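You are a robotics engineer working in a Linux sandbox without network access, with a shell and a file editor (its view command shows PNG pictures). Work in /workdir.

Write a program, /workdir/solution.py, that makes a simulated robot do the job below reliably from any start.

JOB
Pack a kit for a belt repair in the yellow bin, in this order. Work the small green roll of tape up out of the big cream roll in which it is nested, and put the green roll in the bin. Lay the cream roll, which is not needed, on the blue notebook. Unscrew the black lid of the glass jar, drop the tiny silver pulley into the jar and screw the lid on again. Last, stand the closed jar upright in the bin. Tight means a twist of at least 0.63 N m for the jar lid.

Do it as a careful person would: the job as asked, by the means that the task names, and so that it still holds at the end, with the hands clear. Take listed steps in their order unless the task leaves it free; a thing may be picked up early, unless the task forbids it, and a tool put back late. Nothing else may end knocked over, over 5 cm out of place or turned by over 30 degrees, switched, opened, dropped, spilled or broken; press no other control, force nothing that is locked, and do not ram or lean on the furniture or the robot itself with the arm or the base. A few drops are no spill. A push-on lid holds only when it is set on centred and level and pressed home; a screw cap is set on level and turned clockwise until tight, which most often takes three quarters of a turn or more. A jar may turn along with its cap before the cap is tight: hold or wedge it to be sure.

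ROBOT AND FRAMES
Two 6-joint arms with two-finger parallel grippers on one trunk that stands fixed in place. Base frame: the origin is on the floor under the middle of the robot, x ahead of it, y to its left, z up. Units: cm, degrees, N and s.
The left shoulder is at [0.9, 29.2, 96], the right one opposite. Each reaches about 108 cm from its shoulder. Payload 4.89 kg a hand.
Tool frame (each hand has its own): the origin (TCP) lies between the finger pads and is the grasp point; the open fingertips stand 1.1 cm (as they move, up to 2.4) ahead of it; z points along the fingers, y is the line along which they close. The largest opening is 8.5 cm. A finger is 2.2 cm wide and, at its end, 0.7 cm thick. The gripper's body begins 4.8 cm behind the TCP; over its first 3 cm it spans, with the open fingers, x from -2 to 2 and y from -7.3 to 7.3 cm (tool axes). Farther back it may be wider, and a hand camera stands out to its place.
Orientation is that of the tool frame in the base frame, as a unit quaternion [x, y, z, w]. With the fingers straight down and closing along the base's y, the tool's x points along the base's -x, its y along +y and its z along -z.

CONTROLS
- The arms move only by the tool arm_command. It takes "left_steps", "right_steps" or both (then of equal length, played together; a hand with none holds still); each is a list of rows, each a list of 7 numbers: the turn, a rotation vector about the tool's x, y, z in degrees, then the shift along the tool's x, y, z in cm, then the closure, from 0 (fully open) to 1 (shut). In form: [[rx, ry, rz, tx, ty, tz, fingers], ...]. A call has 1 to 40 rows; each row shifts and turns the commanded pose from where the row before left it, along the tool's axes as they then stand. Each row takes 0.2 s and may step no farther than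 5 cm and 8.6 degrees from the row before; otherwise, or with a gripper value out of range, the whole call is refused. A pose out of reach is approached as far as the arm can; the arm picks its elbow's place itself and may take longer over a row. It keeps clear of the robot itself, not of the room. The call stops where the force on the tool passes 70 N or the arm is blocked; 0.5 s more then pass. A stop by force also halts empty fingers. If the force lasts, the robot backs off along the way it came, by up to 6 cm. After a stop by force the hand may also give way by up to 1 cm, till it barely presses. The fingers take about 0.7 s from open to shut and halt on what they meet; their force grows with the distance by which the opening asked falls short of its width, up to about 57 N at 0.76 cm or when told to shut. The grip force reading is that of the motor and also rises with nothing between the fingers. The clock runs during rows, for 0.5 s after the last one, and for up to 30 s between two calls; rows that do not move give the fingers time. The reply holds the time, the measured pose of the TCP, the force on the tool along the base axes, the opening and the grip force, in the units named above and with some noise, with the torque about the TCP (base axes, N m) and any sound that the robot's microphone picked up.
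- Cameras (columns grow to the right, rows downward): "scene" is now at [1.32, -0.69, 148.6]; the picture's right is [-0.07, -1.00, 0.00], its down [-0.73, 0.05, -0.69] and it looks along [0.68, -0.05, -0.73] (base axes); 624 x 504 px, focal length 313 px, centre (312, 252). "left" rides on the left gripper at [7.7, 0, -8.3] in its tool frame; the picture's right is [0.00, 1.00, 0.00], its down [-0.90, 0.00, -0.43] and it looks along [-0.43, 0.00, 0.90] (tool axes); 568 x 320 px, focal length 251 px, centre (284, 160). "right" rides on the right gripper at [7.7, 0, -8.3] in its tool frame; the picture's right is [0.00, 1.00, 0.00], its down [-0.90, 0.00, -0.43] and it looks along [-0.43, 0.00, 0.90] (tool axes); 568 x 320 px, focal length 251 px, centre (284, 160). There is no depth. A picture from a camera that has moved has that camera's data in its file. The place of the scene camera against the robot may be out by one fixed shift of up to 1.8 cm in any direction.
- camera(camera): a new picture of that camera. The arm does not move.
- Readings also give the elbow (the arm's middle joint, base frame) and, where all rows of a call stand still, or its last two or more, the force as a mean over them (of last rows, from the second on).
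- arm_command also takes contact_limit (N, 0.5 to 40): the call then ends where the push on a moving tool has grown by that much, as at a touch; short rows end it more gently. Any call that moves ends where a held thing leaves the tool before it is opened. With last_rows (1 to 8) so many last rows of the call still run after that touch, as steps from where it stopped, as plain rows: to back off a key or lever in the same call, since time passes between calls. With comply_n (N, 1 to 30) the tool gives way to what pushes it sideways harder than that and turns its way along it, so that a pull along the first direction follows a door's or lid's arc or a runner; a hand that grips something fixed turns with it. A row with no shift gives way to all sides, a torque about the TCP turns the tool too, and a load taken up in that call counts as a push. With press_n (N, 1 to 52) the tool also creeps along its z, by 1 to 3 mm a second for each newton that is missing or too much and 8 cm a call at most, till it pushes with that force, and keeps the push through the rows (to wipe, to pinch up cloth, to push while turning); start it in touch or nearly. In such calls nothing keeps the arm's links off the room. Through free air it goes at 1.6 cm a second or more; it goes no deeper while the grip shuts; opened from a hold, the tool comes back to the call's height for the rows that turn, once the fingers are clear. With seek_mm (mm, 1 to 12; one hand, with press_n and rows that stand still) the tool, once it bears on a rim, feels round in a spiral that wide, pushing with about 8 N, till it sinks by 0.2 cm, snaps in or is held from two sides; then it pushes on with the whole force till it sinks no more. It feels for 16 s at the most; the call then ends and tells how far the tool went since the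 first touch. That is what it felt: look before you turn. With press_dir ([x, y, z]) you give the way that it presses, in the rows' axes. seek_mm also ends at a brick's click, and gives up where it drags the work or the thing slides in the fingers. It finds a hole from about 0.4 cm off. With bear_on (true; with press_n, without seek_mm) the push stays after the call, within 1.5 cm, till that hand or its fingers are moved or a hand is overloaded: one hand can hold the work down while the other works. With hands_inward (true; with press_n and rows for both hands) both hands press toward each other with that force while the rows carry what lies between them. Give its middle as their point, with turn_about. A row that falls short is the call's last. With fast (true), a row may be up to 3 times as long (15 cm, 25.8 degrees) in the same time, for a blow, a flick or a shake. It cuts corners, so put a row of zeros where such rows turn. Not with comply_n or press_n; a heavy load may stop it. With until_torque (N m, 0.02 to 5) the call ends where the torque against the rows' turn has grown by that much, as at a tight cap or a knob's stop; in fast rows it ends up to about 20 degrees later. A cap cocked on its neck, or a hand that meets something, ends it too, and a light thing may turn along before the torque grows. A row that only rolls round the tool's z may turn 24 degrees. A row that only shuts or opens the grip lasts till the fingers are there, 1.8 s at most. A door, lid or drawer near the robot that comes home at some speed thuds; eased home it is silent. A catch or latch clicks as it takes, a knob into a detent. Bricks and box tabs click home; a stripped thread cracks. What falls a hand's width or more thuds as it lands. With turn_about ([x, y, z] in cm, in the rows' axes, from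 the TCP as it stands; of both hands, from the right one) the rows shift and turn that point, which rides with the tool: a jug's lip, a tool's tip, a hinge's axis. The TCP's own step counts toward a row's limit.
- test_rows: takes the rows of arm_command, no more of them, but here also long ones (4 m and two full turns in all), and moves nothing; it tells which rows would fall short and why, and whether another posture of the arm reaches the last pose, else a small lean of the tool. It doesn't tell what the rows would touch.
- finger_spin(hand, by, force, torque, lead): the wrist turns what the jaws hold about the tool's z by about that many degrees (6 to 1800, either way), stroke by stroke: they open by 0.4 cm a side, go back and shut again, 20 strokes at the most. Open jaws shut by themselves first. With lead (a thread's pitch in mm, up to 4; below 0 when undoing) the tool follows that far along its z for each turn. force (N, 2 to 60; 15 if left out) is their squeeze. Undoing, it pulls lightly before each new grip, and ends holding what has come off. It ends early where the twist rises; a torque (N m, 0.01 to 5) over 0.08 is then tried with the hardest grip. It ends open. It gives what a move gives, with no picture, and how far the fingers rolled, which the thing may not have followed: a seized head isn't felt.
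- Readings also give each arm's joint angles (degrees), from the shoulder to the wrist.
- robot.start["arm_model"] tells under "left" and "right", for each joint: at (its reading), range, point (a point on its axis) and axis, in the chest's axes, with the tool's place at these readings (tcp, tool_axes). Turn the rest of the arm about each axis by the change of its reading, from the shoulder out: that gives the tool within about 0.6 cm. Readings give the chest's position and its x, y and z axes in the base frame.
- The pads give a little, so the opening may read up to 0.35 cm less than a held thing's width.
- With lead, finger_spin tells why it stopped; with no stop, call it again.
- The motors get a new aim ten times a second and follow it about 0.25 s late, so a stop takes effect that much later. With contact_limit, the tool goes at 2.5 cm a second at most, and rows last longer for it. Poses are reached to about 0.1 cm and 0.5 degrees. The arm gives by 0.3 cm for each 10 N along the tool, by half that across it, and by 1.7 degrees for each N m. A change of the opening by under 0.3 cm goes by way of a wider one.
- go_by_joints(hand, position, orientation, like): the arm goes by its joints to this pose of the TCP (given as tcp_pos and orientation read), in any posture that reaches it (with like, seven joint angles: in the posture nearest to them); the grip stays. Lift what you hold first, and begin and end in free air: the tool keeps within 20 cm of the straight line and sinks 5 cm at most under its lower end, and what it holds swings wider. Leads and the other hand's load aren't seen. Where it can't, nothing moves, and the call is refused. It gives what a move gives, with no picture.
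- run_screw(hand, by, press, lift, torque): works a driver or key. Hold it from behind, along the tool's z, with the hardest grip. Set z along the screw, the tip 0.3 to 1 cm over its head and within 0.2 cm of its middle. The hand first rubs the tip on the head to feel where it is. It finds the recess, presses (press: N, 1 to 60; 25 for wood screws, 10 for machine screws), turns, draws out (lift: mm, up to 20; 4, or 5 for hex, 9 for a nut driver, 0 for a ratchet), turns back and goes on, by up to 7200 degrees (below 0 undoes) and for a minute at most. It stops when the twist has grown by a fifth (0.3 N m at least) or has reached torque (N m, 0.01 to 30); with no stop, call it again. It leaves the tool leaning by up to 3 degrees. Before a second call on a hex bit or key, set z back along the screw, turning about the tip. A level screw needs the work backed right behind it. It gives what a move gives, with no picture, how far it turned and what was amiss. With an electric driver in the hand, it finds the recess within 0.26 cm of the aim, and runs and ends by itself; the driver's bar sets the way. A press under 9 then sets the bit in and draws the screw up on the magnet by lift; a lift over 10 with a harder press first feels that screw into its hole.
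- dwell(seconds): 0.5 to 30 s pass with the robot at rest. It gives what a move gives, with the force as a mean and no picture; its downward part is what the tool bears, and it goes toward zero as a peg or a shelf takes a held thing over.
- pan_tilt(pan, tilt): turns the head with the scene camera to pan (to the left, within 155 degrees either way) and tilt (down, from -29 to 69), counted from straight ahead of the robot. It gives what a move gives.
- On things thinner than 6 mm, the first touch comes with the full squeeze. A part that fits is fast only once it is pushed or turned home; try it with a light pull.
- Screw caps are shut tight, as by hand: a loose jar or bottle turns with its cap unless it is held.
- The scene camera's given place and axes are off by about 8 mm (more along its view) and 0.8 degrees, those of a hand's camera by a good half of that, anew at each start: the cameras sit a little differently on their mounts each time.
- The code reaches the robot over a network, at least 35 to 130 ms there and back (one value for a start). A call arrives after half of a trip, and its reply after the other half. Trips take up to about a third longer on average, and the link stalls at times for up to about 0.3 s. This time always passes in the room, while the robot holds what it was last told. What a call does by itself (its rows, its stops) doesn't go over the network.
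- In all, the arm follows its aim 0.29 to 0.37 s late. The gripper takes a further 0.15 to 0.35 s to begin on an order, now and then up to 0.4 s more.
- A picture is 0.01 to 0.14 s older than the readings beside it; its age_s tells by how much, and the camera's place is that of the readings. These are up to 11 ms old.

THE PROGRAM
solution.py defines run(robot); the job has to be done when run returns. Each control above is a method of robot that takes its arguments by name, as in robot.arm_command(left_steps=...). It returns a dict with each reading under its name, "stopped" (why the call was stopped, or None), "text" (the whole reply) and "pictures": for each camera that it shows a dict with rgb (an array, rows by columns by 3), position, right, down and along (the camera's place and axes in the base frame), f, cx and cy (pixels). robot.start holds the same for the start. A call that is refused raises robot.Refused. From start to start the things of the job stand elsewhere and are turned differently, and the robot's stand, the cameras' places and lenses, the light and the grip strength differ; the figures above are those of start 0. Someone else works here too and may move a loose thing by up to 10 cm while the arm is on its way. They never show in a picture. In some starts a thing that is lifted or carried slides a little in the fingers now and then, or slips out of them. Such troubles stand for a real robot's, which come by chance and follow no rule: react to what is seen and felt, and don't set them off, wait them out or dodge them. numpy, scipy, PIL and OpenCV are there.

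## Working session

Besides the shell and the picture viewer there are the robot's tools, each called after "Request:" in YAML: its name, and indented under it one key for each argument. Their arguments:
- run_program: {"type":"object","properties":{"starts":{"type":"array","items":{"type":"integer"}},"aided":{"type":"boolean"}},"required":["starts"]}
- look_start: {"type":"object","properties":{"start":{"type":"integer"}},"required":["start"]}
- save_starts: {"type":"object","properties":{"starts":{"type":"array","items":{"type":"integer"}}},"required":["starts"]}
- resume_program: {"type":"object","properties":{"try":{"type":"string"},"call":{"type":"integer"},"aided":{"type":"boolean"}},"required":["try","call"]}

Start 0 reads:
clock: 0.0
left_tcp_pos: [35.42, 15.91, 131.08]
left_orientation: [0.0, 1.0, 0.0, 0.0]
left_ft_force: [0.3, -0.3, -0.7]
left_wrist_torque: [-0.04, -0.06, -0.06]
left_opening: 8.5
left_finger_force: 0.2
left_joint angles: [21.6, -11.0, 0.0, 74.4, 63.4, 90.0, 21.6]
left_elbow: [-1.98, 44.38, 137.69]
right_tcp_pos: [36.1, -14.25, 132.92]
right_orientation: [0.0, 1.0, 0.0, 0.0]
right_ft_force: [0.6, 0.5, 0.7]
right_wrist_torque: [0.0, 0.0, 0.02]
right_opening: 8.52
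right_finger_force: 0.0
right_joint angles: [23.6, -7.5, 0.0, 68.6, 61.0, 90.0, 23.6]
right_elbow: [0.42, -43.58, 138.0]
chest position: [-0.0, 0.01, 96.01]
chest axes: [[1.0, -0.0004, 0.0], [0.0004, 1.0, 0.0], [0.0, 0.0, 1.0]]
head pan, tilt: [-4.0, 46.7]
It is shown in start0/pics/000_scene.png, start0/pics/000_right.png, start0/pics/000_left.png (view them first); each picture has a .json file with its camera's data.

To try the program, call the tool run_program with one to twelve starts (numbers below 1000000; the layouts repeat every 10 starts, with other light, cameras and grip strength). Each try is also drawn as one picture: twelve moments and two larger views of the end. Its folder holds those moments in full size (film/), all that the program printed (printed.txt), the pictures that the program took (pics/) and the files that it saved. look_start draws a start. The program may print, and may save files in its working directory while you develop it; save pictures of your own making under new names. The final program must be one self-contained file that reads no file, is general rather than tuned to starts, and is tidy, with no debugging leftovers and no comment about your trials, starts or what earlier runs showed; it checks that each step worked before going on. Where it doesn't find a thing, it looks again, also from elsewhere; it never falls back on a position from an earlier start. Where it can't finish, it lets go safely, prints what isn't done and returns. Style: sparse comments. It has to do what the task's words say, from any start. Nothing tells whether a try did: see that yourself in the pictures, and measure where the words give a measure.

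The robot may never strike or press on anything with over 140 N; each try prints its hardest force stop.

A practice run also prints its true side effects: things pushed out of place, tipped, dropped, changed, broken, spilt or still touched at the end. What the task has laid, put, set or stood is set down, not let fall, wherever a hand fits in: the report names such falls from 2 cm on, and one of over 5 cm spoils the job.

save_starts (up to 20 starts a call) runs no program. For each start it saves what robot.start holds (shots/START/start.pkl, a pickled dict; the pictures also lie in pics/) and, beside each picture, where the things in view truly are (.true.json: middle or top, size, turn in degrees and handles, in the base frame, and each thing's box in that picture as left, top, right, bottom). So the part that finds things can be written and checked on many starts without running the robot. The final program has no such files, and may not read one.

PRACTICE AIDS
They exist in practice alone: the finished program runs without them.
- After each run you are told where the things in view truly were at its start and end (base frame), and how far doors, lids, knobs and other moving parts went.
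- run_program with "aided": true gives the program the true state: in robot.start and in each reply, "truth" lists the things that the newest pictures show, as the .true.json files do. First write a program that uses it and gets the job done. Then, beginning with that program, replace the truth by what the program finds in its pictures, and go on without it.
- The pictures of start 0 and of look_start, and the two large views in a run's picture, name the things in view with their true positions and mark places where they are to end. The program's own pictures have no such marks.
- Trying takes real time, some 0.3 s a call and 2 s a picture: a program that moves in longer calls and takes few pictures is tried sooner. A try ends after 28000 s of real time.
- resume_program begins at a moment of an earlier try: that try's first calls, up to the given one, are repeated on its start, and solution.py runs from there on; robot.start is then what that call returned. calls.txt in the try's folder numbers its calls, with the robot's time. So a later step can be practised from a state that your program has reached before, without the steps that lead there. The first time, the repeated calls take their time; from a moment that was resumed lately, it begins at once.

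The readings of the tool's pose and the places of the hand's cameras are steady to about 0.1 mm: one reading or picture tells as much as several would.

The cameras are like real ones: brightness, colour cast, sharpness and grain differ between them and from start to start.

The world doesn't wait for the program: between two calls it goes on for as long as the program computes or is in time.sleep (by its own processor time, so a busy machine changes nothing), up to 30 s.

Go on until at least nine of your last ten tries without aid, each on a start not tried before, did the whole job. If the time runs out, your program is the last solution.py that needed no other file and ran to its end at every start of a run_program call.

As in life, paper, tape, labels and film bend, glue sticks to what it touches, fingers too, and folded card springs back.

```bash
cd /workdir; ls -laR . | head -50; cat start0/pics/*.json; nproc; python3 -V; pip list 2>/dev/null
```

```text
.:
total 16
drwxr-xr-x  4 agent agent 4096 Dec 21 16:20 .
drwxr-xr-x 22 root  root  4096 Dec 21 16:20 ..
drwxr-xr-x  2 agent agent 4096 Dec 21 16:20 pics
drwxr-xr-x  3 agent agent 4096 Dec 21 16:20 start0

./pics:
total 8
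drwxr-xr-x 2 agent agent 4096 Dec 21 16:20 .
drwxr-xr-x 4 agent agent 4096 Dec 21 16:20 ..

./start0:
total 12
drwxr-xr-x 3 agent agent 4096 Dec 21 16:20 .
drwxr-xr-x 4 agent agent 4096 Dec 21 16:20 ..
drwxr-xr-x 2 agent agent 4096 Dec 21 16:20 pics

./start0/pics:
total 904
drwxr-xr-x 2 agent agent   4096 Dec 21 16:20 .
drwxr-xr-x 3 agent agent   4096 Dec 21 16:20 ..
-rw-r--r-- 1 agent agent    194 Jan  1  1970 000_left.json
-rw-r--r-- 1 agent agent 238779 Jan  1  1970 000_left.png
-rw-r--r-- 1 agent agent    196 Jan  1  1970 000_right.json
-rw-r--r-- 1 agent agent 239797 Jan  1  1970 000_right.png
-rw-r--r-- 1 agent agent    195 Jan  1  1970 000_scene.json
-rw-r--r-- 1 agent agent 418672 Jan  1  1970 000_scene.png
{"position": [27.7, 15.86, 139.33], "right": [0.0004, 1.0, -0.0001], "down": [0.9026, -0.0003, 0.4306], "along": [0.4306, -0.0003, -0.9026], "f": 250.8, "cx": 284.0, "cy": 160.0, "age_s": 0.095}{"position": [28.36, -14.22, 141.25], "right": [0.0006, 1.0, -0.0001], "down": [0.9025, -0.0005, 0.4307], "along": [0.4307, -0.0003, -0.9025], "f": 250.8, "cx": 284.0, "cy": 160.0, "age_s": 0.099}{"position": [1.32, -0.69, 148.6], "right": [-0.0702, -0.9975, 0.0], "down": [-0.7254, 0.0511, -0.6864], "along": [0.6847, -0.0482, -0.7272], "f": 312.8, "cx": 312.0, "cy": 252.0, "age_s": 0.091}2
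Python 3.13.15
```

View /workdir/start0/pics/000_scene.png

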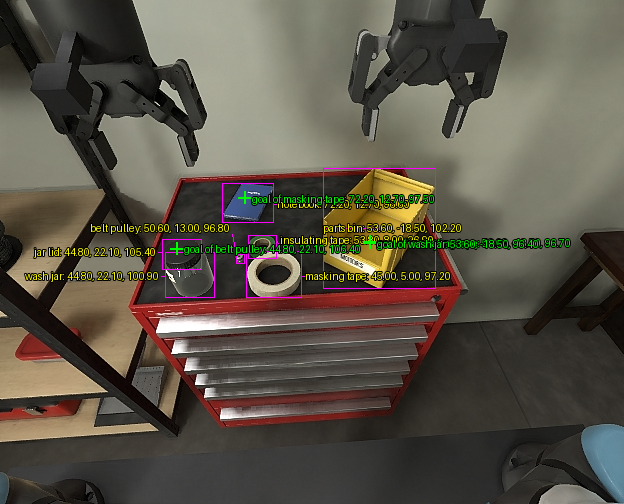

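View /workdir/start0/pics/000_right.png

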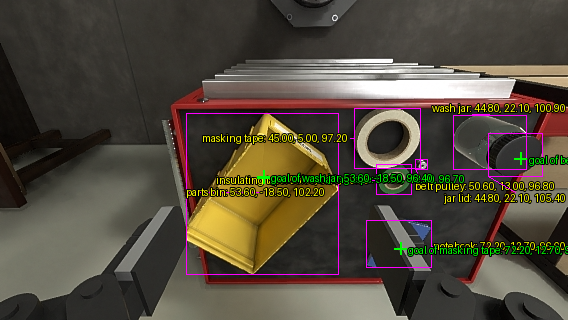

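View /workdir/start0/pics/000_left.png

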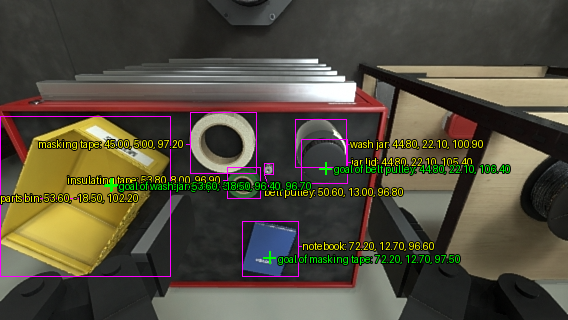

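Request:
save_starts:
  starts: [0,1,2,3,4,5,6,7,8,9,10,11,12,13,14,15,16,17,18,19]

```text
shots/0: start.pkl, pics/000_scene.true.json, pics/000_right.true.json, pics/000_left.true.json
shots/1: start.pkl, pics/000_scene.true.json, pics/000_right.true.json, pics/000_left.true.json
shots/2: start.pkl, pics/000_scene.true.json, pics/000_right.true.json, pics/000_left.true.json
shots/3: start.pkl, pics/000_scene.true.json, pics/000_right.true.json, pics/000_left.true.json
shots/4: start.pkl, pics/000_scene.true.json, pics/000_right.true.json, pics/000_left.true.json
shots/5: start.pkl, pics/000_scene.true.json, pics/000_right.true.json, pics/000_left.true.json
shots/6: start.pkl, pics/000_scene.true.json, pics/000_right.true.json, pics/000_left.true.json
shots/7: start.pkl, pics/000_scene.true.json, pics/000_right.true.json, pics/000_left.true.json
shots/8: start.pkl, pics/000_scene.true.json, pics/000_right.true.json, pics/000_left.true.json
shots/9: start.pkl, pics/000_scene.true.json, pics/000_right.true.json, pics/000_left.true.json
shots/10: start.pkl, pics/000_scene.true.json, pics/000_right.true.json, pics/000_left.true.json
shots/11: start.pkl, pics/000_scene.true.json, pics/000_right.true.json, pics/000_left.true.json
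shots/12: start.pkl, pics/000_scene.true.json, pics/000_right.true.json, pics/000_left.true.json
shots/13: start.pkl, pics/000_scene.true.json, pics/000_right.true.json, pics/000_left.true.json
shots/14: start.pkl, pics/000_scene.true.json, pics/000_right.true.json, pics/000_left.true.json
shots/15: start.pkl, pics/000_scene.true.json, pics/000_right.true.json, pics/000_left.true.json
shots/16: start.pkl, pics/000_scene.true.json, pics/000_right.true.json, pics/000_left.true.json
shots/17: start.pkl, pics/000_scene.true.json, pics/000_right.true.json, pics/000_left.true.json
shots/18: start.pkl, pics/000_scene.true.json, pics/000_right.true.json, pics/000_left.true.json
shots/19: start.pkl, pics/000_scene.true.json, pics/000_right.true.json, pics/000_left.true.json
```

```bash
cd /workdir; ls shots/0/pics; cat shots/0/pics/000_scene.true.json; echo; python3 -c "
import pickle
s=pickle.load(open('shots/0/start.pkl','rb'))
for k,v in s.items():
    if k=='pictures':
        for c,p in v.items(): print(c,{a:(b if a!='rgb' else b.shape) for a,b in p.items()})
    else: print(k,':',v)
"; python3 -c "
import numpy, scipy, cv2, PIL; print(numpy.__version__, scipy.__version__, cv2.__version__, PIL.__version__)"; python3 -c "import matplotlib"; free -g
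```

```text
000_left.json
000_left.png
000_left.true.json
000_right.json
000_right.png
000_right.true.json
000_scene.json
000_scene.png
000_scene.true.json
{"time_s": 0.0, "things": [{"name": "insulating tape", "centre": [53.8, 8.0, 96.9], "size": [6.2, 6.2, 1.9], "yaw": 180.0, "tilt": 0, "foot_top_z": [96.0, 97.9], "box": [248, 235, 276, 258]}, {"name": "parts bin", "centre": [53.6, -18.5, 102.2], "size": [15.0, 23.5, 12.5], "yaw": -128.0, "tilt": 0, "foot_top_z": [96.0, 108.5], "handles": [[44.5, -11.5, 102.5]], "box": [323, 168, 435, 288]}, {"name": "masking tape", "centre": [45.0, 5.0, 97.2], "size": [11.2, 11.2, 2.5], "yaw": 180.0, "tilt": 0, "foot_top_z": [96.0, 98.5], "box": [246, 251, 301, 297]}, {"name": "notebook", "centre": [72.2, 12.7, 96.6], "size": [10.0, 14.5, 1.2], "yaw": -105.0, "tilt": 0, "foot_top_z": [96.0, 97.2], "box": [222, 183, 273, 222]}, {"name": "wash jar", "centre": [44.8, 22.1, 100.9], "size": [8.0, 8.0, 9.8], "yaw": -156.0, "tilt": 0, "foot_top_z": [96.0, 105.8], "box": [165, 252, 214, 297]}, {"name": "belt pulley", "centre": [50.6, 13.0, 96.8], "size": [1.6, 1.6, 1.6], "yaw": 81.0, "tilt": 0, "foot_top_z": [96.0, 97.6], "box": [236, 254, 244, 263]}, {"name": "motor bin", "top": [53.6, -18.5, 96.4], "size": [13.6, 22.1], "yaw": -128.0}, {"name": "jar lid", "centre": [44.8, 22.1, 105.4], "size": [6.8, 6.8, 1.5], "yaw": -156.0, "tilt": 0, "foot_top_z": [104.6, 106.1], "box": [162, 239, 201, 269]}]}
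stopped : None
text : clock: 0.0
left_tcp_pos: [35.42, 15.91, 131.08]
left_orientation: [0.0, 1.0, 0.0, 0.0]
left_ft_force: [0.3, -0.3, -0.7]
left_wrist_torque: [-0.04, -0.06, -0.06]
left_opening: 8.5
left_finger_force: 0.2
left_joint angles: [21.6, -11.0, 0.0, 74.4, 63.4, 90.0, 21.6]
left_elbow: [-1.98, 44.38, 137.69]
right_tcp_pos: [36.1, -14.25, 132.92]
right_orientation: [0.0, 1.0, 0.0, 0.0]
right_ft_force: [0.6, 0.5, 0.7]
right_wrist_torque: [0.0, 0.0, 0.02]
right_opening: 8.52
right_finger_force: 0.0
right_joint angles: [23.6, -7.5, 0.0, 68.6, 61.0, 90.0, 23.6]
right_elbow: [0.42, -43.58, 138.0]
chest position: [-0.0, 0.01, 96.01]
chest axes: [[1.0, -0.0004, 0.0], [0.0004, 1.0, 0.0], [0.0, 0.0, 1.0]]
head pan, tilt: [-4.0, 46.7]
clock : 0.0
left_tcp_pos : [35.42, 15.91, 131.08]
left_orientation : [0.0, 1.0, 0.0, 0.0]
left_ft_force : [0.3, -0.3, -0.7]
left_wrist_torque : [-0.04, -0.06, -0.06]
left_opening : 8.5
left_finger_force : 0.2
left_joint angles : [21.6, -11.0, 0.0, 74.4, 63.4, 90.0, 21.6]
left_elbow : [-1.98, 44.38, 137.69]
right_tcp_pos : [36.1, -14.25, 132.92]
right_orientation : [0.0, 1.0, 0.0, 0.0]
right_ft_force : [0.6, 0.5, 0.7]
right_wrist_torque : [0.0, 0.0, 0.02]
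right_opening : 8.52
right_finger_force : 0.0
right_joint angles : [23.6, -7.5, 0.0, 68.6, 61.0, 90.0, 23.6]
right_elbow : [0.42, -43.58, 138.0]
chest position : [-0.0, 0.01, 96.01]
chest axes : [[1.0, -0.0004, 0.0], [0.0004, 1.0, 0.0], [0.0, 0.0, 1.0]]
head pan, tilt : [-4.0, 46.7]
scene {'position': array([  1.32,  -0.69, 148.6 ]), 'right': array([-0.0702, -0.9975,  0.    ]), 'down': array([-0.7254,  0.0511, -0.6864]), 'along': array([ 0.6847, -0.0482, -0.7272]), 'f': 312.8, 'cx': 312.0, 'cy': 252.0, 'age_s': 0.091, 'rgb': (504, 624, 3)}
right {'position': array([ 28.36, -14.22, 141.25]), 'right': array([ 6.e-04,  1.e+00, -1.e-04]), 'down': array([ 9.025e-01, -5.000e-04,  4.307e-01]), 'along': array([ 4.307e-01, -3.000e-04, -9.025e-01]), 'f': 250.8, 'cx': 284.0, 'cy': 160.0, 'age_s': 0.099, 'rgb': (320, 568, 3)}
left {'position': array([ 27.7 ,  15.86, 139.33]), 'right': array([ 4.e-04,  1.e+00, -1.e-04]), 'down': array([ 9.026e-01, -3.000e-04,  4.306e-01]), 'along': array([ 4.306e-01, -3.000e-04, -9.026e-01]), 'f': 250.8, 'cx': 284.0, 'cy': 160.0, 'age_s': 0.095, 'rgb': (320, 568, 3)}
arm_model : {'left': {'at': [21.64, -11.0, 0.0, 74.39, 63.38, 90.0, 21.61], 'range': [[-170.0, 170.0], [-95.0, 112.0], [0.0, 0.0], [2.0, 164.0], [-66.0, 273.0], [-170.0, 170.0], [-175.0, 175.0]], 'point': [[6.0, 42.0, 0.0], [0.91, 29.17, 0.0], [0.91, 29.17, 0.0], [-1.8, 44.34, 41.72], [30.78, 31.42, 59.28], [26.1, 19.61, 59.28], [35.39, 15.92, 49.28]], 'axis': [[0.0, 0.0, -1.0], [0.3687, 0.9295, 0.0], [0.0, 0.0, 0.0], [0.3687, 0.9295, 0.0], [-0.3687, -0.9295, 0.0], [0.9295, -0.3687, 0.0], [0.0, 0.0, 1.0]], 'slides': [False, False, False, False, False, False, False], 'tcp': [35.39, 15.92, 35.08], 'tool_axes': [[-1.0, 0.0004, 0.0], [0.0004, 1.0, 0.0], [0.0, 0.0, -1.0]]}, 'right': {'at': [23.6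, -7.55, 0.0, 68.55, 61.0, 90.0, 23.62], 'range': [[-170.0, 170.0], [-95.0, 112.0], [0.0, 0.0], [2.0, 164.0], [-66.0, 273.0], [-170.0, 170.0], [-175.0, 175.0]], 'point': [[6.0, -42.0, 0.0], [0.48, -29.35, 0.0], [0.48, -29.35, 0.0], [0.6, -43.59, 42.13], [32.02, -29.87, 61.13], [26.94, -18.23, 61.13], [36.1, -14.23, 51.13]], 'axis': [[0.0, 0.0, 1.0], [-0.4003, 0.9164, 0.0], [0.0, 0.0, 0.0], [-0.4003, 0.9164, 0.0], [0.4003, -0.9164, 0.0], [-0.9164, -0.4003, 0.0], [0.0, 0.0, -1.0]], 'slides': [False, False, False, False, False, False, False], 'tcp': [36.1, -14.23, 36.93], 'tool_axes': [[-1.0, 0.0004, 0.0], [0.0004, 1.0, 0.0], [0.0, 0.0, -1.0]]}}
2.3.5 1.16.1 4.12.0 12.3.0
               total        used        free      shared  buff/cache   available
Mem:               3           0           3           0           0           3
Swap:              0           0           0Traceback (most recent call last):
  File "<string>", line 1, in <module>
    import matplotlib
ModuleNotFoundError: No module named 'matplotlib'
```

```bash
cd /workdir; mkdir -p v; python3 -c "
from PIL import Image
for name,rng in (('a',range(0,6)),('b',range(6,12))):
    W=Image.new('RGB',(624*3,504*2))
    for n,i in enumerate(rng):
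        W.paste(Image.open(f'shots/{i}/pics/000_scene.png'),((n%3)*624,(n//3)*504))
    W.save(f'v/scene_{name}.png')
"
```

```text
(no output)
```

View /workdir/v/scene_a.png

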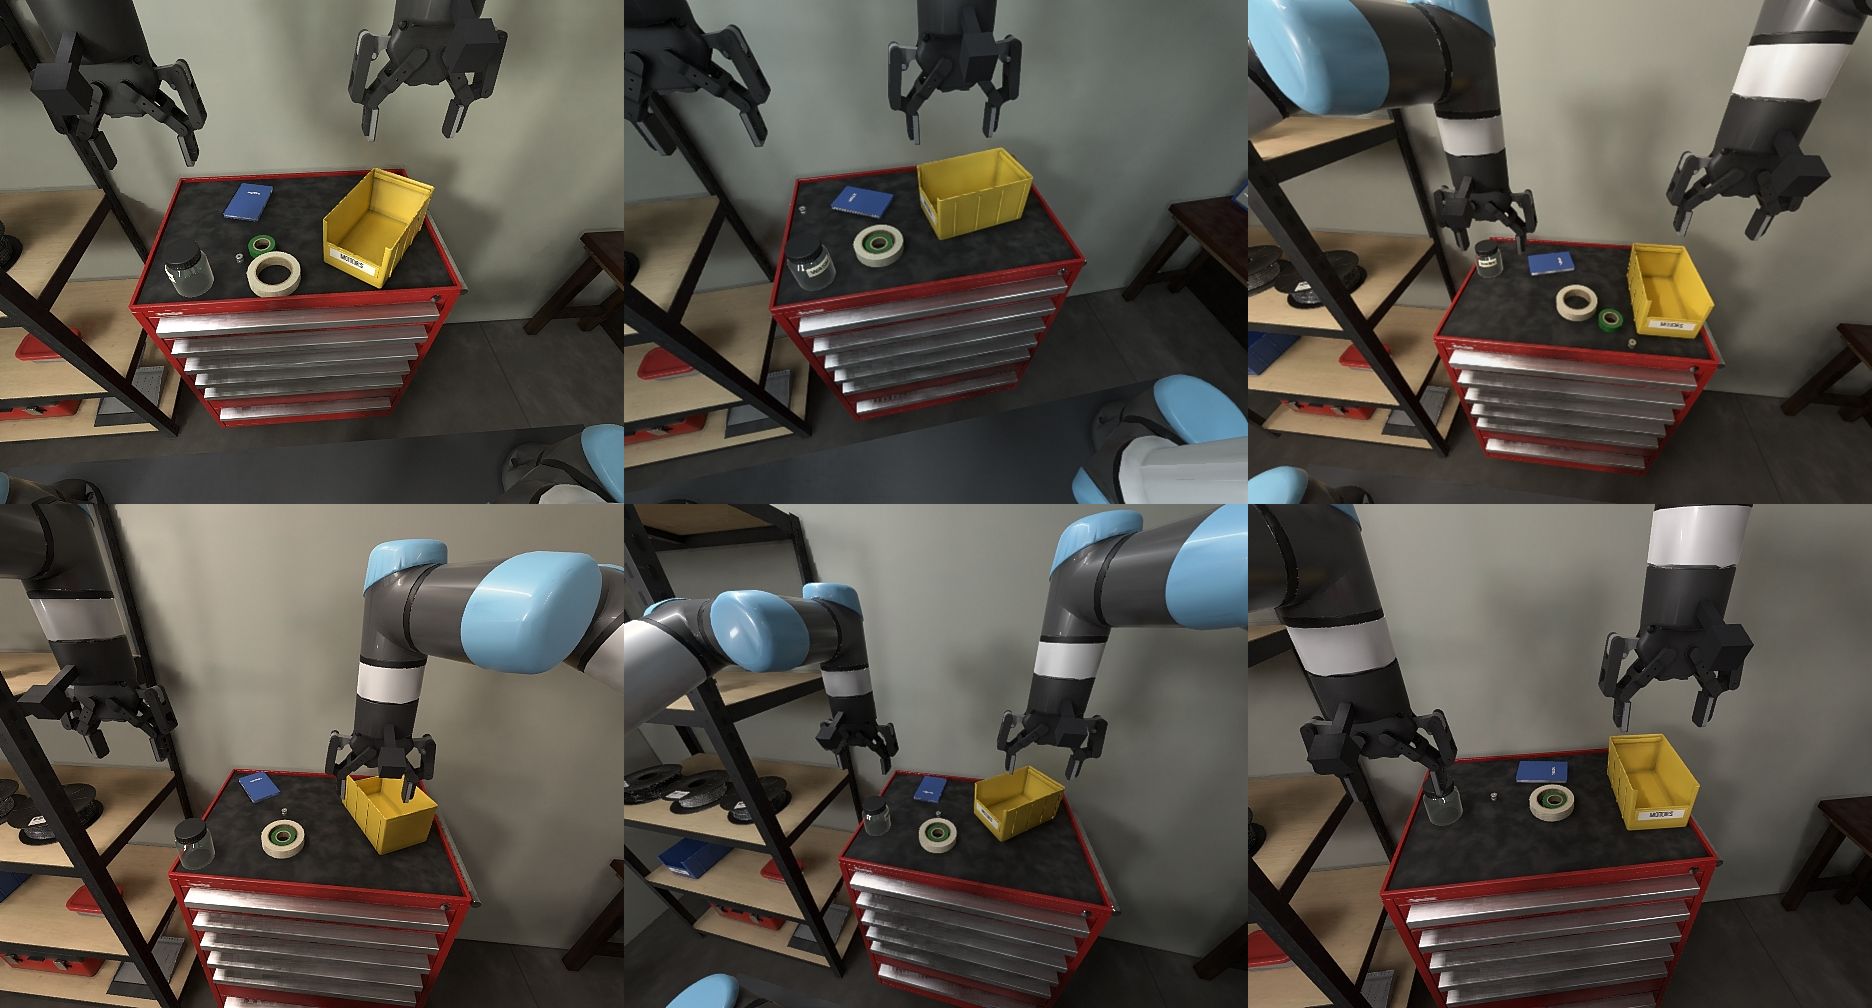

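View /workdir/v/scene_b.png

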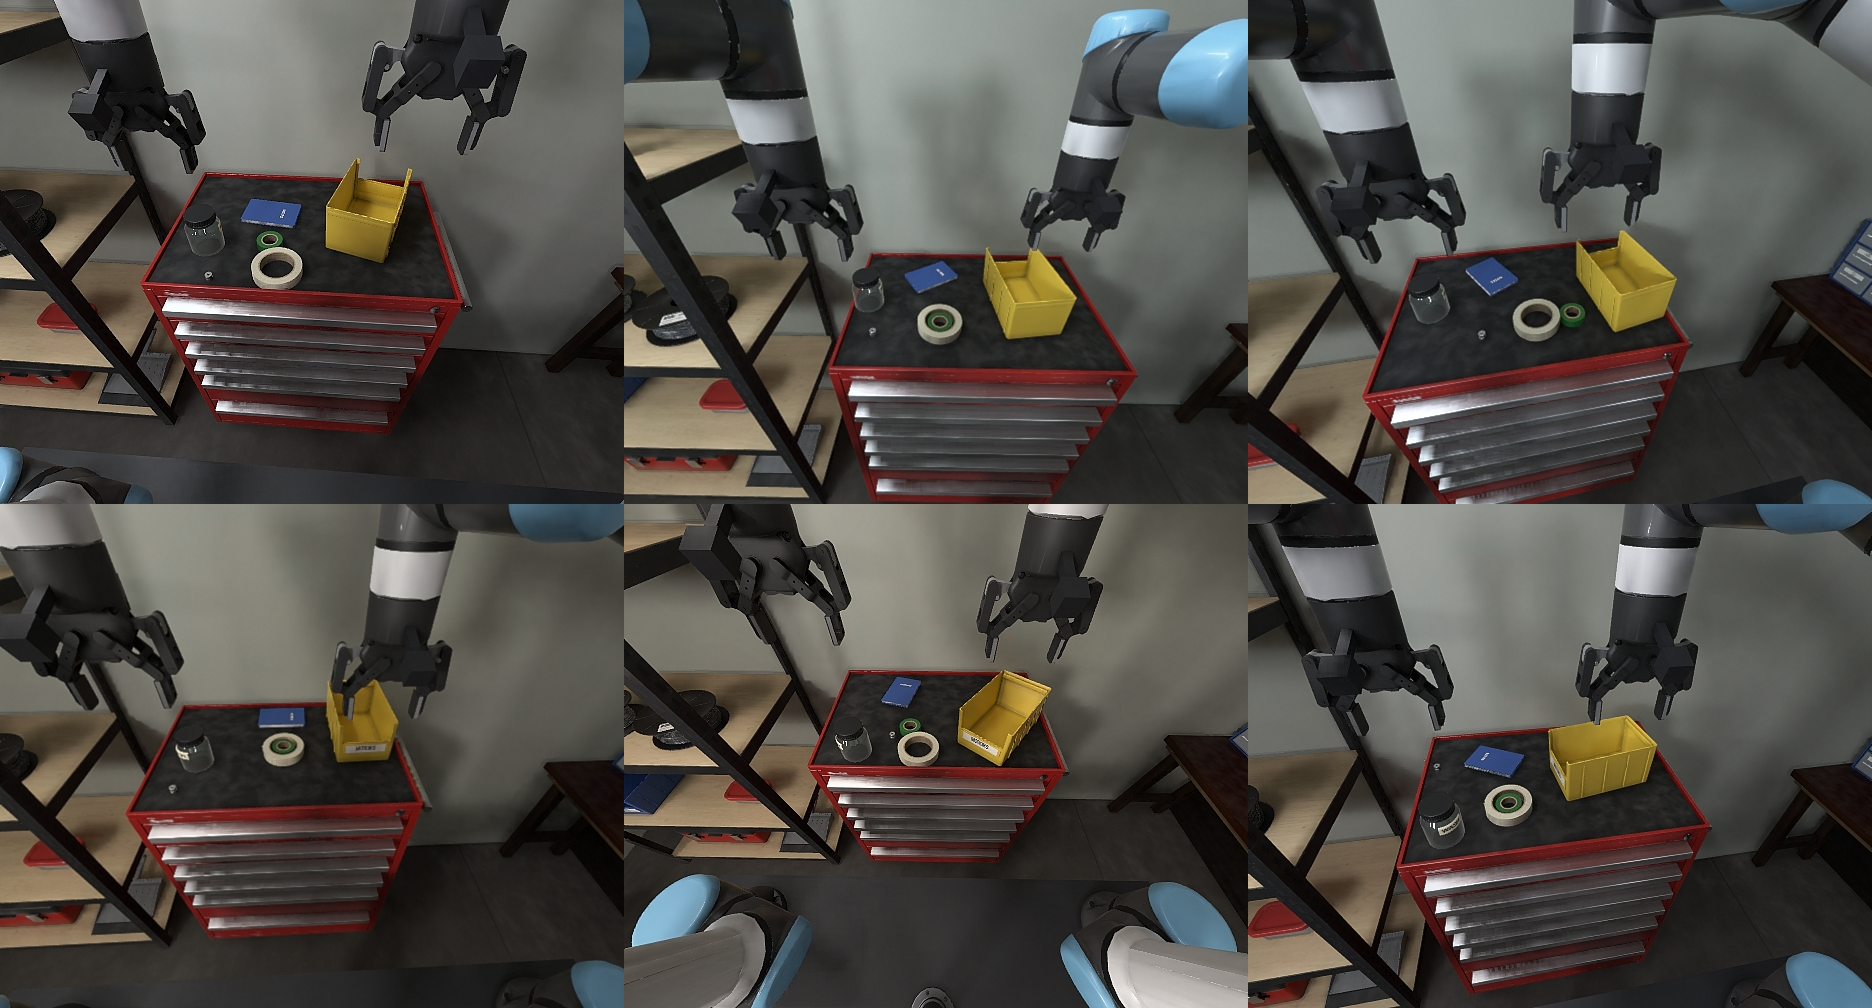

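```bash
cd /workdir; python3 -c "
import json,pickle
for i in range(20):
    T={}
    for c in ('scene','left','right'):
        for t in json.load(open(f'shots/{i}/pics/000_{c}.true.json'))['things']: T[t['name']]=t
    s=pickle.load(open(f'shots/{i}/start.pkl','rb'))
    print('---',i, s['left_tcp_pos'],s['right_tcp_pos'],s['left_orientation'],s['right_orientation'],s['head pan, tilt'],s['chest position'],s['pictures']['scene']['position'],s['pictures']['scene']['f'],s['pictures']['left']['f'],s['pictures']['right']['f'])
    for n in sorted(T):
        t=T[n]; print('   ',n,t.get('centre',t.get('top')),t['size'],t['yaw'],t.get('tilt'),t.get('foot_top_z'))
"
```

```text
--- 0 [35.42, 15.91, 131.08] [36.1, -14.25, 132.92] [0.0, 1.0, 0.0, 0.0] [0.0, 1.0, 0.0, 0.0] [-4.0, 46.7] [-0.0, 0.01, 96.01] [  1.32  -0.69 148.6 ] 312.8 250.8 250.8
    belt pulley [50.6, 13.0, 96.8] [1.6, 1.6, 1.6] 81.0 0 [96.0, 97.6]
    insulating tape [53.8, 8.0, 96.9] [6.2, 6.2, 1.9] 180.0 0 [96.0, 97.9]
    jar lid [44.8, 22.1, 105.4] [6.8, 6.8, 1.5] -156.0 0 [104.6, 106.1]
    masking tape [45.0, 5.0, 97.2] [11.2, 11.2, 2.5] 180.0 0 [96.0, 98.5]
    motor bin [53.6, -18.5, 96.4] [13.6, 22.1] -128.0 None None
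    notebook [72.2, 12.7, 96.6] [10.0, 14.5, 1.2] -105.0 0 [96.0, 97.2]
    parts bin [53.6, -18.5, 102.2] [15.0, 23.5, 12.5] -128.0 0 [96.0, 108.5]
    wash jar [44.8, 22.1, 100.9] [8.0, 8.0, 9.8] -156.0 0 [96.0, 105.8]
--- 1 [35.88, 14.81, 133.03] [36.97, -11.77, 130.81] [0.0, 1.0, 0.0, 0.0] [0.0, 1.0, 0.0, 0.0] [-10.8, 47.3] [0.02, 0.01, 96.01] [  1.1   -1.85 148.49] 302.0 250.8 250.8
    belt pulley [69.2, 20.4, 96.8] [1.6, 1.6, 1.6] -27.0 0 [96.0, 97.6]
    insulating tape [52.0, 1.3, 96.9] [6.2, 6.2, 1.9] 180.0 0 [96.0, 97.9]
    jar lid [46.2, 15.3, 105.4] [6.8, 6.8, 1.5] -47.0 0 [104.6, 106.1]
    masking tape [52.0, 1.3, 97.2] [11.2, 11.2, 2.5] 180.0 0 [96.0, 98.5]
    notebook [69.9, 4.9, 96.6] [10.0, 14.5, 1.2] -28.0 0 [96.0, 97.2]
    parts bin [60.8, -23.1, 102.2] [15.0, 23.5, 12.5] -170.0 0 [96.0, 108.5]
    wash jar [46.2, 15.3, 100.9] [8.0, 8.0, 9.8] -47.0 0 [96.0, 105.8]
--- 2 [36.3, 13.72, 127.59] [34.14, -18.4, 134.15] [0.0, 1.0, 0.0, 0.0] [0.0, 1.0, 0.0, 0.0] [4.4, 36.0] [-0.01, -0.0, 95.99] [  2.42   0.84 150.56] 259.7 250.8 250.8
    belt pulley [42.0, -14.7, 96.8] [1.6, 1.6, 1.6] 26.0 0 [96.0, 97.6]
    insulating tape [48.5, -9.9, 96.9] [6.2, 6.2, 1.9] 180.0 0 [96.0, 97.9]
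    jar lid [65.9, 28.0, 105.4] [6.8, 6.8, 1.5] -73.0 0 [104.6, 106.1]
    masking tape [53.7, -0.8, 97.2] [11.2, 11.2, 2.5] 180.0 0 [96.0, 98.5]
    motor bin [57.0, -23.8, 96.4] [13.6, 22.1] -90.0 None None
    notebook [71.7, 8.8, 96.6] [10.0, 14.5, 1.2] -163.0 0 [96.0, 97.2]
    parts bin [57.0, -23.8, 102.2] [15.0, 23.5, 12.5] -90.0 0 [96.0, 108.5]
    wash jar [65.9, 28.0, 100.9] [8.0, 8.0, 9.8] -73.0 0 [96.0, 105.8]
--- 3 [36.42, 30.39, 133.99] [38.52, -4.69, 127.58] [0.0, 1.0, 0.0, 0.0] [0.0, 1.0, 0.0, 0.0] [4.8, 29.4] [-0.02, -0.0, 96.02] [  2.91   0.97 151.87] 282.8 250.8 250.8
    belt pulley [67.7, 15.7, 96.8] [1.6, 1.6, 1.6] 109.0 0 [96.0, 97.6]
    insulating tape [57.0, 14.1, 96.9] [6.2, 6.2, 1.9] 180.0 0 [96.0, 97.9]
    jar lid [49.7, 34.2, 105.4] [6.8, 6.8, 1.5] 164.0 0 [104.6, 106.1]
    masking tape [57.0, 14.1, 97.2] [11.2, 11.2, 2.5] 180.0 0 [96.0, 98.5]
    motor bin [67.9, -12.6, 96.4] [13.6, 22.1] 115.0 None None
    notebook [80.0, 27.1, 96.6] [10.0, 14.5, 1.2] -53.0 0 [96.0, 97.2]
    parts bin [67.9, -12.6, 102.2] [15.0, 23.5, 12.5] 115.0 0 [96.0, 108.5]
    wash jar [49.7, 34.2, 100.9] [8.0, 8.0, 9.8] 164.0 0 [96.0, 105.8]
--- 4 [39.63, 26.06, 127.6] [38.21, -6.74, 131.56] [0.001, 1.0, 0.0, 0.001] [0.0, 1.0, 0.0, 0.0] [11.9, 29.4] [-0.01, 0.01, 95.99] [  2.7    2.38 151.87] 233.9 250.8 250.8
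    belt pulley [60.9, 15.1, 96.8] [1.6, 1.6, 1.6] 166.0 0 [96.0, 97.6]
    insulating tape [52.0, 13.5, 96.9] [6.2, 6.2, 1.9] 180.0 0 [96.0, 97.9]
    jar lid [52.4, 33.1, 105.4] [6.8, 6.8, 1.5] 14.0 0 [104.6, 106.1]
    masking tape [52.0, 13.5, 97.2] [11.2, 11.2, 2.5] 180.0 0 [96.0, 98.5]
    motor bin [66.4, -9.8, 96.4] [13.6, 22.1] -142.0 None None
    notebook [74.8, 20.5, 96.6] [10.0, 14.5, 1.2] 86.0 0 [96.0, 97.2]
    parts bin [66.4, -9.8, 102.2] [15.0, 23.5, 12.5] -142.0 0 [96.0, 108.5]
    wash jar [52.4, 33.1, 100.9] [8.0, 8.0, 9.8] 14.0 0 [96.0, 105.8]
--- 5 [35.94, 14.61, 127.61] [35.05, -16.6, 135.2] [0.0, 1.0, -0.001, 0.0] [0.0, 1.0, 0.0, 0.0] [-7.1, 33.5] [-0.02, 0.0, 96.0] [  2.58  -1.39 151.05] 319.4 250.8 250.8
    belt pulley [69.8, 8.8, 96.8] [1.6, 1.6, 1.6] -82.0 0 [96.0, 97.6]
    insulating tape [65.4, -6.8, 96.9] [6.2, 6.2, 1.9] -180.0 0 [96.0, 97.9]
    jar lid [65.3, 20.4, 105.4] [6.8, 6.8, 1.5] 50.0 0 [104.6, 106.1]
    masking tape [65.4, -6.1, 97.2] [11.2, 11.2, 2.5] 180.0 0 [96.0, 98.5]
    motor bin [65.6, -30.2, 96.4] [13.6, 22.1] -92.0 None None
    notebook [80.1, -4.7, 96.6] [10.0, 14.5, 1.2] 171.0 0 [96.0, 97.2]
    parts bin [65.6, -30.2, 102.2] [15.0, 23.5, 12.5] -92.0 0 [96.0, 108.5]
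    wash jar [65.3, 20.4, 100.9] [8.0, 8.0, 9.8] 50.0 0 [96.0, 105.8]
--- 6 [41.01, 23.84, 127.6] [37.34, -10.5, 133.86] [0.0, 1.0, 0.0, 0.0] [0.0, 1.0, 0.0, 0.0] [3.2, 45.8] [0.02, 0.01, 96.0] [  1.43   0.57 148.74] 322.5 250.8 250.8
    belt pulley [46.9, 24.9, 96.8] [1.6, 1.6, 1.6] -145.0 0 [96.0, 97.6]
    insulating tape [58.7, 13.3, 96.9] [6.2, 6.2, 1.9] -180.0 0 [96.0, 97.9]
    jar lid [57.4, 28.3, 105.4] [6.8, 6.8, 1.5] 32.0 0 [104.6, 106.1]
    masking tape [50.0, 10.3, 97.2] [11.2, 11.2, 2.5] -180.0 0 [96.0, 98.5]
    motor bin [67.4, -10.5, 96.4] [13.6, 22.1] 72.0 None None
    notebook [71.1, 14.7, 96.6] [10.0, 14.5, 1.2] 173.0 0 [96.0, 97.2]
    parts bin [67.4, -10.5, 102.2] [15.0, 23.5, 12.5] 72.0 0 [96.0, 108.5]
    wash jar [57.4, 28.3, 100.9] [8.0, 8.0, 9.8] 32.0 0 [96.0, 105.8]
--- 7 [34.43, 17.85, 130.65] [42.71, -20.6, 127.57] [0.0, 1.0, 0.0, 0.0] [0.0, 1.0, 0.0, 0.0] [0.7, 33.1] [-0.0, 0.01, 96.0] [2.6900e+00 1.4000e-01 1.5113e+02] 279.2 250.8 250.8
    belt pulley [49.1, 16.1, 96.8] [1.6, 1.6, 1.6] -77.0 0 [96.0, 97.6]
    insulating tape [52.0, -0.6, 96.9] [6.2, 6.2, 1.9] -180.0 0 [96.0, 97.9]
    jar lid [60.2, 19.3, 105.4] [6.8, 6.8, 1.5] 15.0 0 [104.6, 106.1]
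    masking tape [52.0, -0.6, 97.2] [11.2, 11.2, 2.5] -180.0 0 [96.0, 98.5]
    motor bin [60.5, -22.9, 96.4] [13.6, 22.1] 98.0 None None
    notebook [72.4, 2.3, 96.6] [10.0, 14.5, 1.2] -148.0 0 [96.0, 97.2]
    parts bin [60.5, -22.9, 102.2] [15.0, 23.5, 12.5] 98.0 0 [96.0, 108.5]Traceback (most recent call last):
  File "<string>", line 10, in <module>
    t=T[n]; print('   ',n,t.get('centre',t.get('top')),t['size'],t['yaw'],t.get('tilt'),t.get('foot_top_z'))
                                                       ~^^^^^^^^
KeyError: 'size'
```

```bash
cd /workdir; python3 -c "
from PIL import Image
W=Image.new('RGB',(568*3,320*4))
for n,i in enumerate(range(12)):
    W.paste(Image.open(f'shots/{i}/pics/000_left.png'),((n%3)*568,(n//3)*320))
W.save(f'v/left.png')
"
```

```text
(no output)
```

View /workdir/v/left.png

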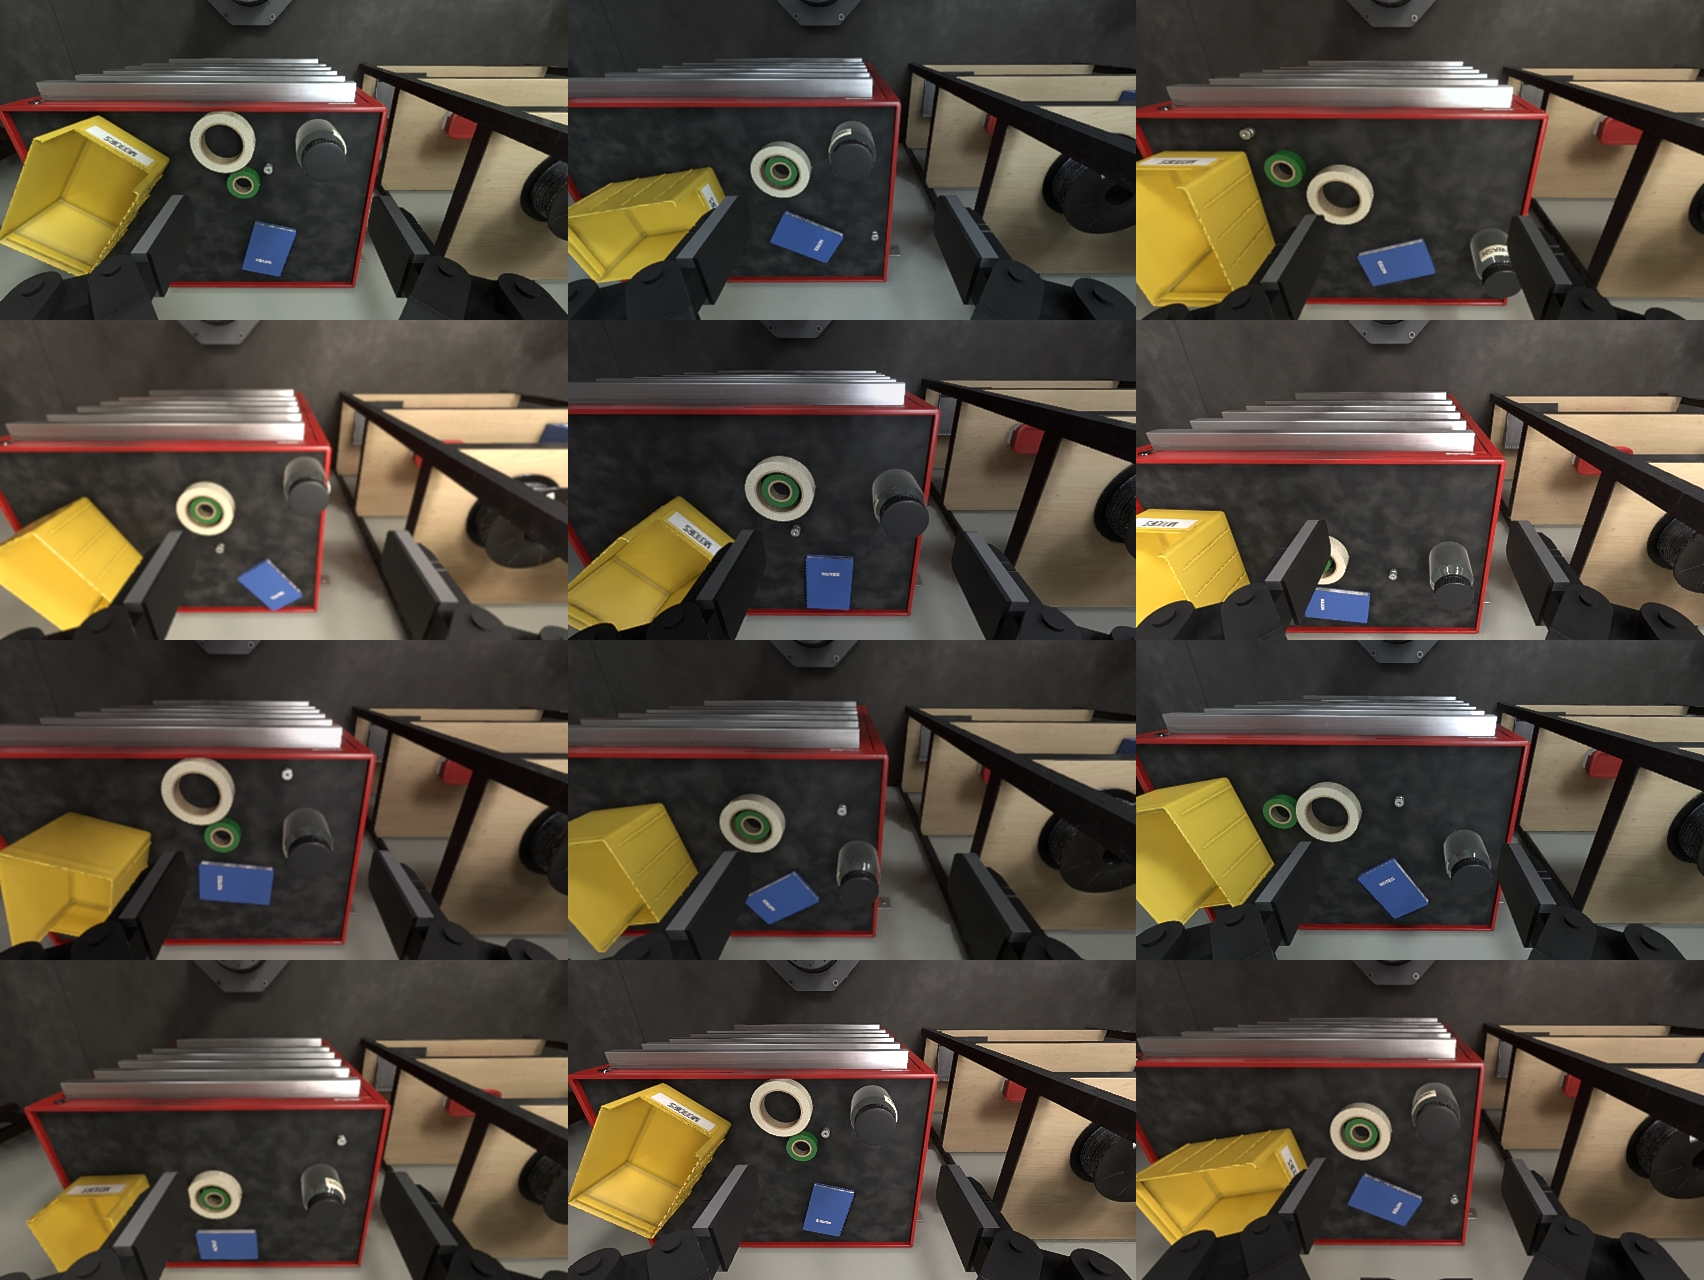

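```bash
cd /workdir; python3 -c "
import json,pickle
for i in range(7,20):
    T={}
    for c in ('scene','left','right'):
        for t in json.load(open(f'shots/{i}/pics/000_{c}.true.json'))['things']: T[t['name']]=t
    s=pickle.load(open(f'shots/{i}/start.pkl','rb'))
    print('---',i, s['left_tcp_pos'],s['right_tcp_pos'],s['head pan, tilt'],s['pictures']['scene']['f'])
    print('   ',' | '.join(f\"{n[:9]} {T[n].get('centre',T[n].get('top'))[:2]} {T[n].get('yaw')}\" for n in sorted(T) if 'size' in T[n] and n not in ('jar lid','motor bin')))
    for n in T:
        if 'size' not in T[n]: print('     ',T[n])
"
```

```text
--- 7 [34.43, 17.85, 130.65] [42.71, -20.6, 127.57] [0.7, 33.1] 279.2
    belt pull [49.1, 16.1] -77.0 | insulatin [52.0, -0.6] -180.0 | masking t [52.0, -0.6] -180.0 | notebook [72.4, 2.3] -148.0 | parts bin [60.5, -22.9] 98.0 | wash jar [60.2, 19.3] 15.0
      {'name': 'top tool chest drawer', 'centre': [51.7, -10.0, 87.2], 'handles': [[35.4, -10.0, 91.2]], 'moves': 'slides', 'axis': [-1.0, 0.0, 0.0], 'now': 0.0, 'shut_open': [0.0, 37.5], 'box': [149, 41, 537, 66]}
--- 8 [37.36, 10.45, 129.71] [36.28, -13.79, 132.33] [-10.2, 34.9] 285.5
    belt pull [49.7, 7.1] -76.0 | insulatin [52.0, -14.8] 179.0 | masking t [52.0, -6.0] 180.0 | notebook [71.9, 5.0] 122.0 | parts bin [58.0, -28.6] 100.0 | wash jar [60.0, 19.7] 22.0
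--- 9 [33.52, 19.56, 132.17] [36.73, -12.52, 127.62] [-2.8, 41.7] 290.6
    belt pull [51.0, 30.5] -135.0 | insulatin [65.3, 4.0] -180.0 | masking t [64.6, 4.0] 180.0 | notebook [81.5, 5.0] 180.0 | parts bin [71.3, -17.4] -88.0 | wash jar [61.1, 26.9] -134.0
--- 10 [34.22, 18.3, 133.16] [36.68, -12.7, 129.69] [0.7, 50.5] 241.0
    belt pull [50.6, 13.0] 81.0 | insulatin [53.8, 8.0] 180.0 | masking t [45.0, 5.0] 180.0 | notebook [72.2, 12.7] -105.0 | parts bin [53.6, -18.5] -128.0 | wash jar [44.8, 22.1] -156.0
--- 11 [36.66, 12.67, 131.03] [34.71, -17.42, 131.19] [-9.7, 37.6] 304.7
    belt pull [69.2, 20.4] -27.0 | insulatin [52.0, 1.3] 180.0 | masking t [52.0, 1.3] 180.0 | notebook [69.9, 4.9] -28.0 | parts bin [60.8, -23.1] -170.0 | wash jar [46.2, 15.3] -47.0
--- 12 [36.6, 12.83, 134.14] [35.77, -15.08, 129.96] [3.0, 42.6] 286.8
    belt pull [42.0, -14.7] 26.0 | insulatin [48.5, -9.9] 180.0 | masking t [53.7, -0.8] 180.0 | notebook [71.7, 8.8] -163.0 | parts bin [57.0, -23.8] -90.0 | wash jar [65.9, 28.0] -73.0
--- 13 [39.41, 26.42, 127.61] [37.63, -9.51, 127.61] [7.3, 47.6] 284.1
    belt pull [67.7, 15.7] 109.0 | insulatin [57.0, 14.1] 180.0 | masking t [57.0, 14.1] 180.0 | notebook [80.0, 27.1] -53.0 | parts bin [67.9, -12.6] 115.0 | wash jar [49.7, 34.2] 164.0
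--- 14 [40.9, 23.99, 127.62] [37.9, -8.27, 132.84] [9.1, 43.3] 282.4
    belt pull [60.9, 15.1] 166.0 | insulatin [52.0, 13.5] -180.0 | masking t [52.0, 13.5] -180.0 | notebook [74.8, 20.5] 86.0 | parts bin [66.4, -9.8] -142.0 | wash jar [52.4, 33.1] 14.0
--- 15 [35.44, 15.79, 134.85] [33.44, -19.63, 133.03] [-11.6, 44.5] 278.5
    belt pull [69.8, 8.8] -82.0 | insulatin [65.4, -6.8] -180.0 | masking t [65.4, -6.1] 180.0 | notebook [80.1, -4.7] 171.0 | parts bin [65.6, -30.2] -92.0 | wash jar [65.3, 20.4] 50.0
--- 16 [41.6, 22.76, 127.58] [38.37, -5.52, 127.59] [-1.1, 33.6] 286.3
    belt pull [46.9, 24.9] -145.0 | insulatin [58.8, 13.3] 180.0 | masking t [50.0, 10.3] 180.0 | notebook [71.1, 14.7] 173.0 | parts bin [67.4, -10.5] 72.0 | wash jar [57.4, 28.3] 32.0
--- 17 [35.43, 15.83, 127.61] [37.0, -11.66, 130.92] [1.1, 31.5] 249.2
    belt pull [49.1, 16.1] -77.0 | insulatin [52.0, -0.6] 180.0 | masking t [52.0, -0.6] 180.0 | notebook [72.4, 2.3] -148.0 | parts bin [60.5, -22.9] 98.0 | wash jar [60.2, 19.2] 15.0
--- 18 [36.55, 13.04, 127.59] [35.48, -15.7, 127.6] [-8.7, 32.9] 250.8
    belt pull [49.7, 7.1] -75.0 | insulatin [52.0, -14.8] 179.0 | masking t [52.0, -5.9] 180.0 | notebook [71.9, 5.0] 122.0 | parts bin [58.0, -28.6] 101.0 | wash jar [60.0, 19.7] 22.0
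      {'name': 'top tool chest drawer', 'centre': [51.7, -5.0, 87.2], 'handles': [[35.4, -5.0, 91.2]], 'moves': 'slides', 'axis': [-1.0, 0.0, 0.0], 'now': 0.0, 'shut_open': [0.0, 37.5], 'box': [168, 87, 526, 111]}
--- 19 [33.43, 19.71, 133.73] [37.17, -11.13, 131.65] [2.5, 38.3] 256.1
    belt pull [51.0, 30.5] -135.0 | insulatin [65.3, 4.0] -180.0 | masking t [64.6, 4.0] 180.0 | notebook [81.5, 5.0] 180.0 | parts bin [71.3, -17.4] -88.0 | wash jar [61.1, 26.9] -134.0
```

Request:
look_start:
  start: 3

```text
clock: 0.0
left_tcp_pos: [36.42, 30.39, 133.99]
left_orientation: [0.0, 1.0, 0.0, 0.0]
left_ft_force: [0.3, -0.8, -0.2]
left_wrist_torque: [0.02, 0.02, -0.01]
left_opening: 8.5
left_finger_force: 0.1
left_joint angles: [-3.4, -17.8, 0.0, 74.2, 56.4, 90.0, -3.4]
left_elbow: [-6.44, 40.64, 136.61]
right_tcp_pos: [38.52, -4.69, 127.58]
right_orientation: [0.0, 1.0, 0.0, 0.0]
right_ft_force: [-0.9, -0.3, 0.7]
right_wrist_torque: [-0.01, -0.01, -0.01]
right_opening: 8.52
right_finger_force: 0.2
right_joint angles: [33.2, 1.1, 0.0, 69.1, 70.1, 90.0, 33.3]
right_elbow: [5.95, -40.94, 138.54]
chest position: [-0.02, -0.0, 96.02]
chest axes: [[1.0, -0.0004, 0.0], [0.0004, 1.0, 0.0], [0.0, 0.0, 1.0]]
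head pan, tilt: [4.8, 29.4]
pictures: runs/002_start3/pics/000_scene.png, runs/002_start3/pics/000_right.png, runs/002_start3/pics/000_left.png
```

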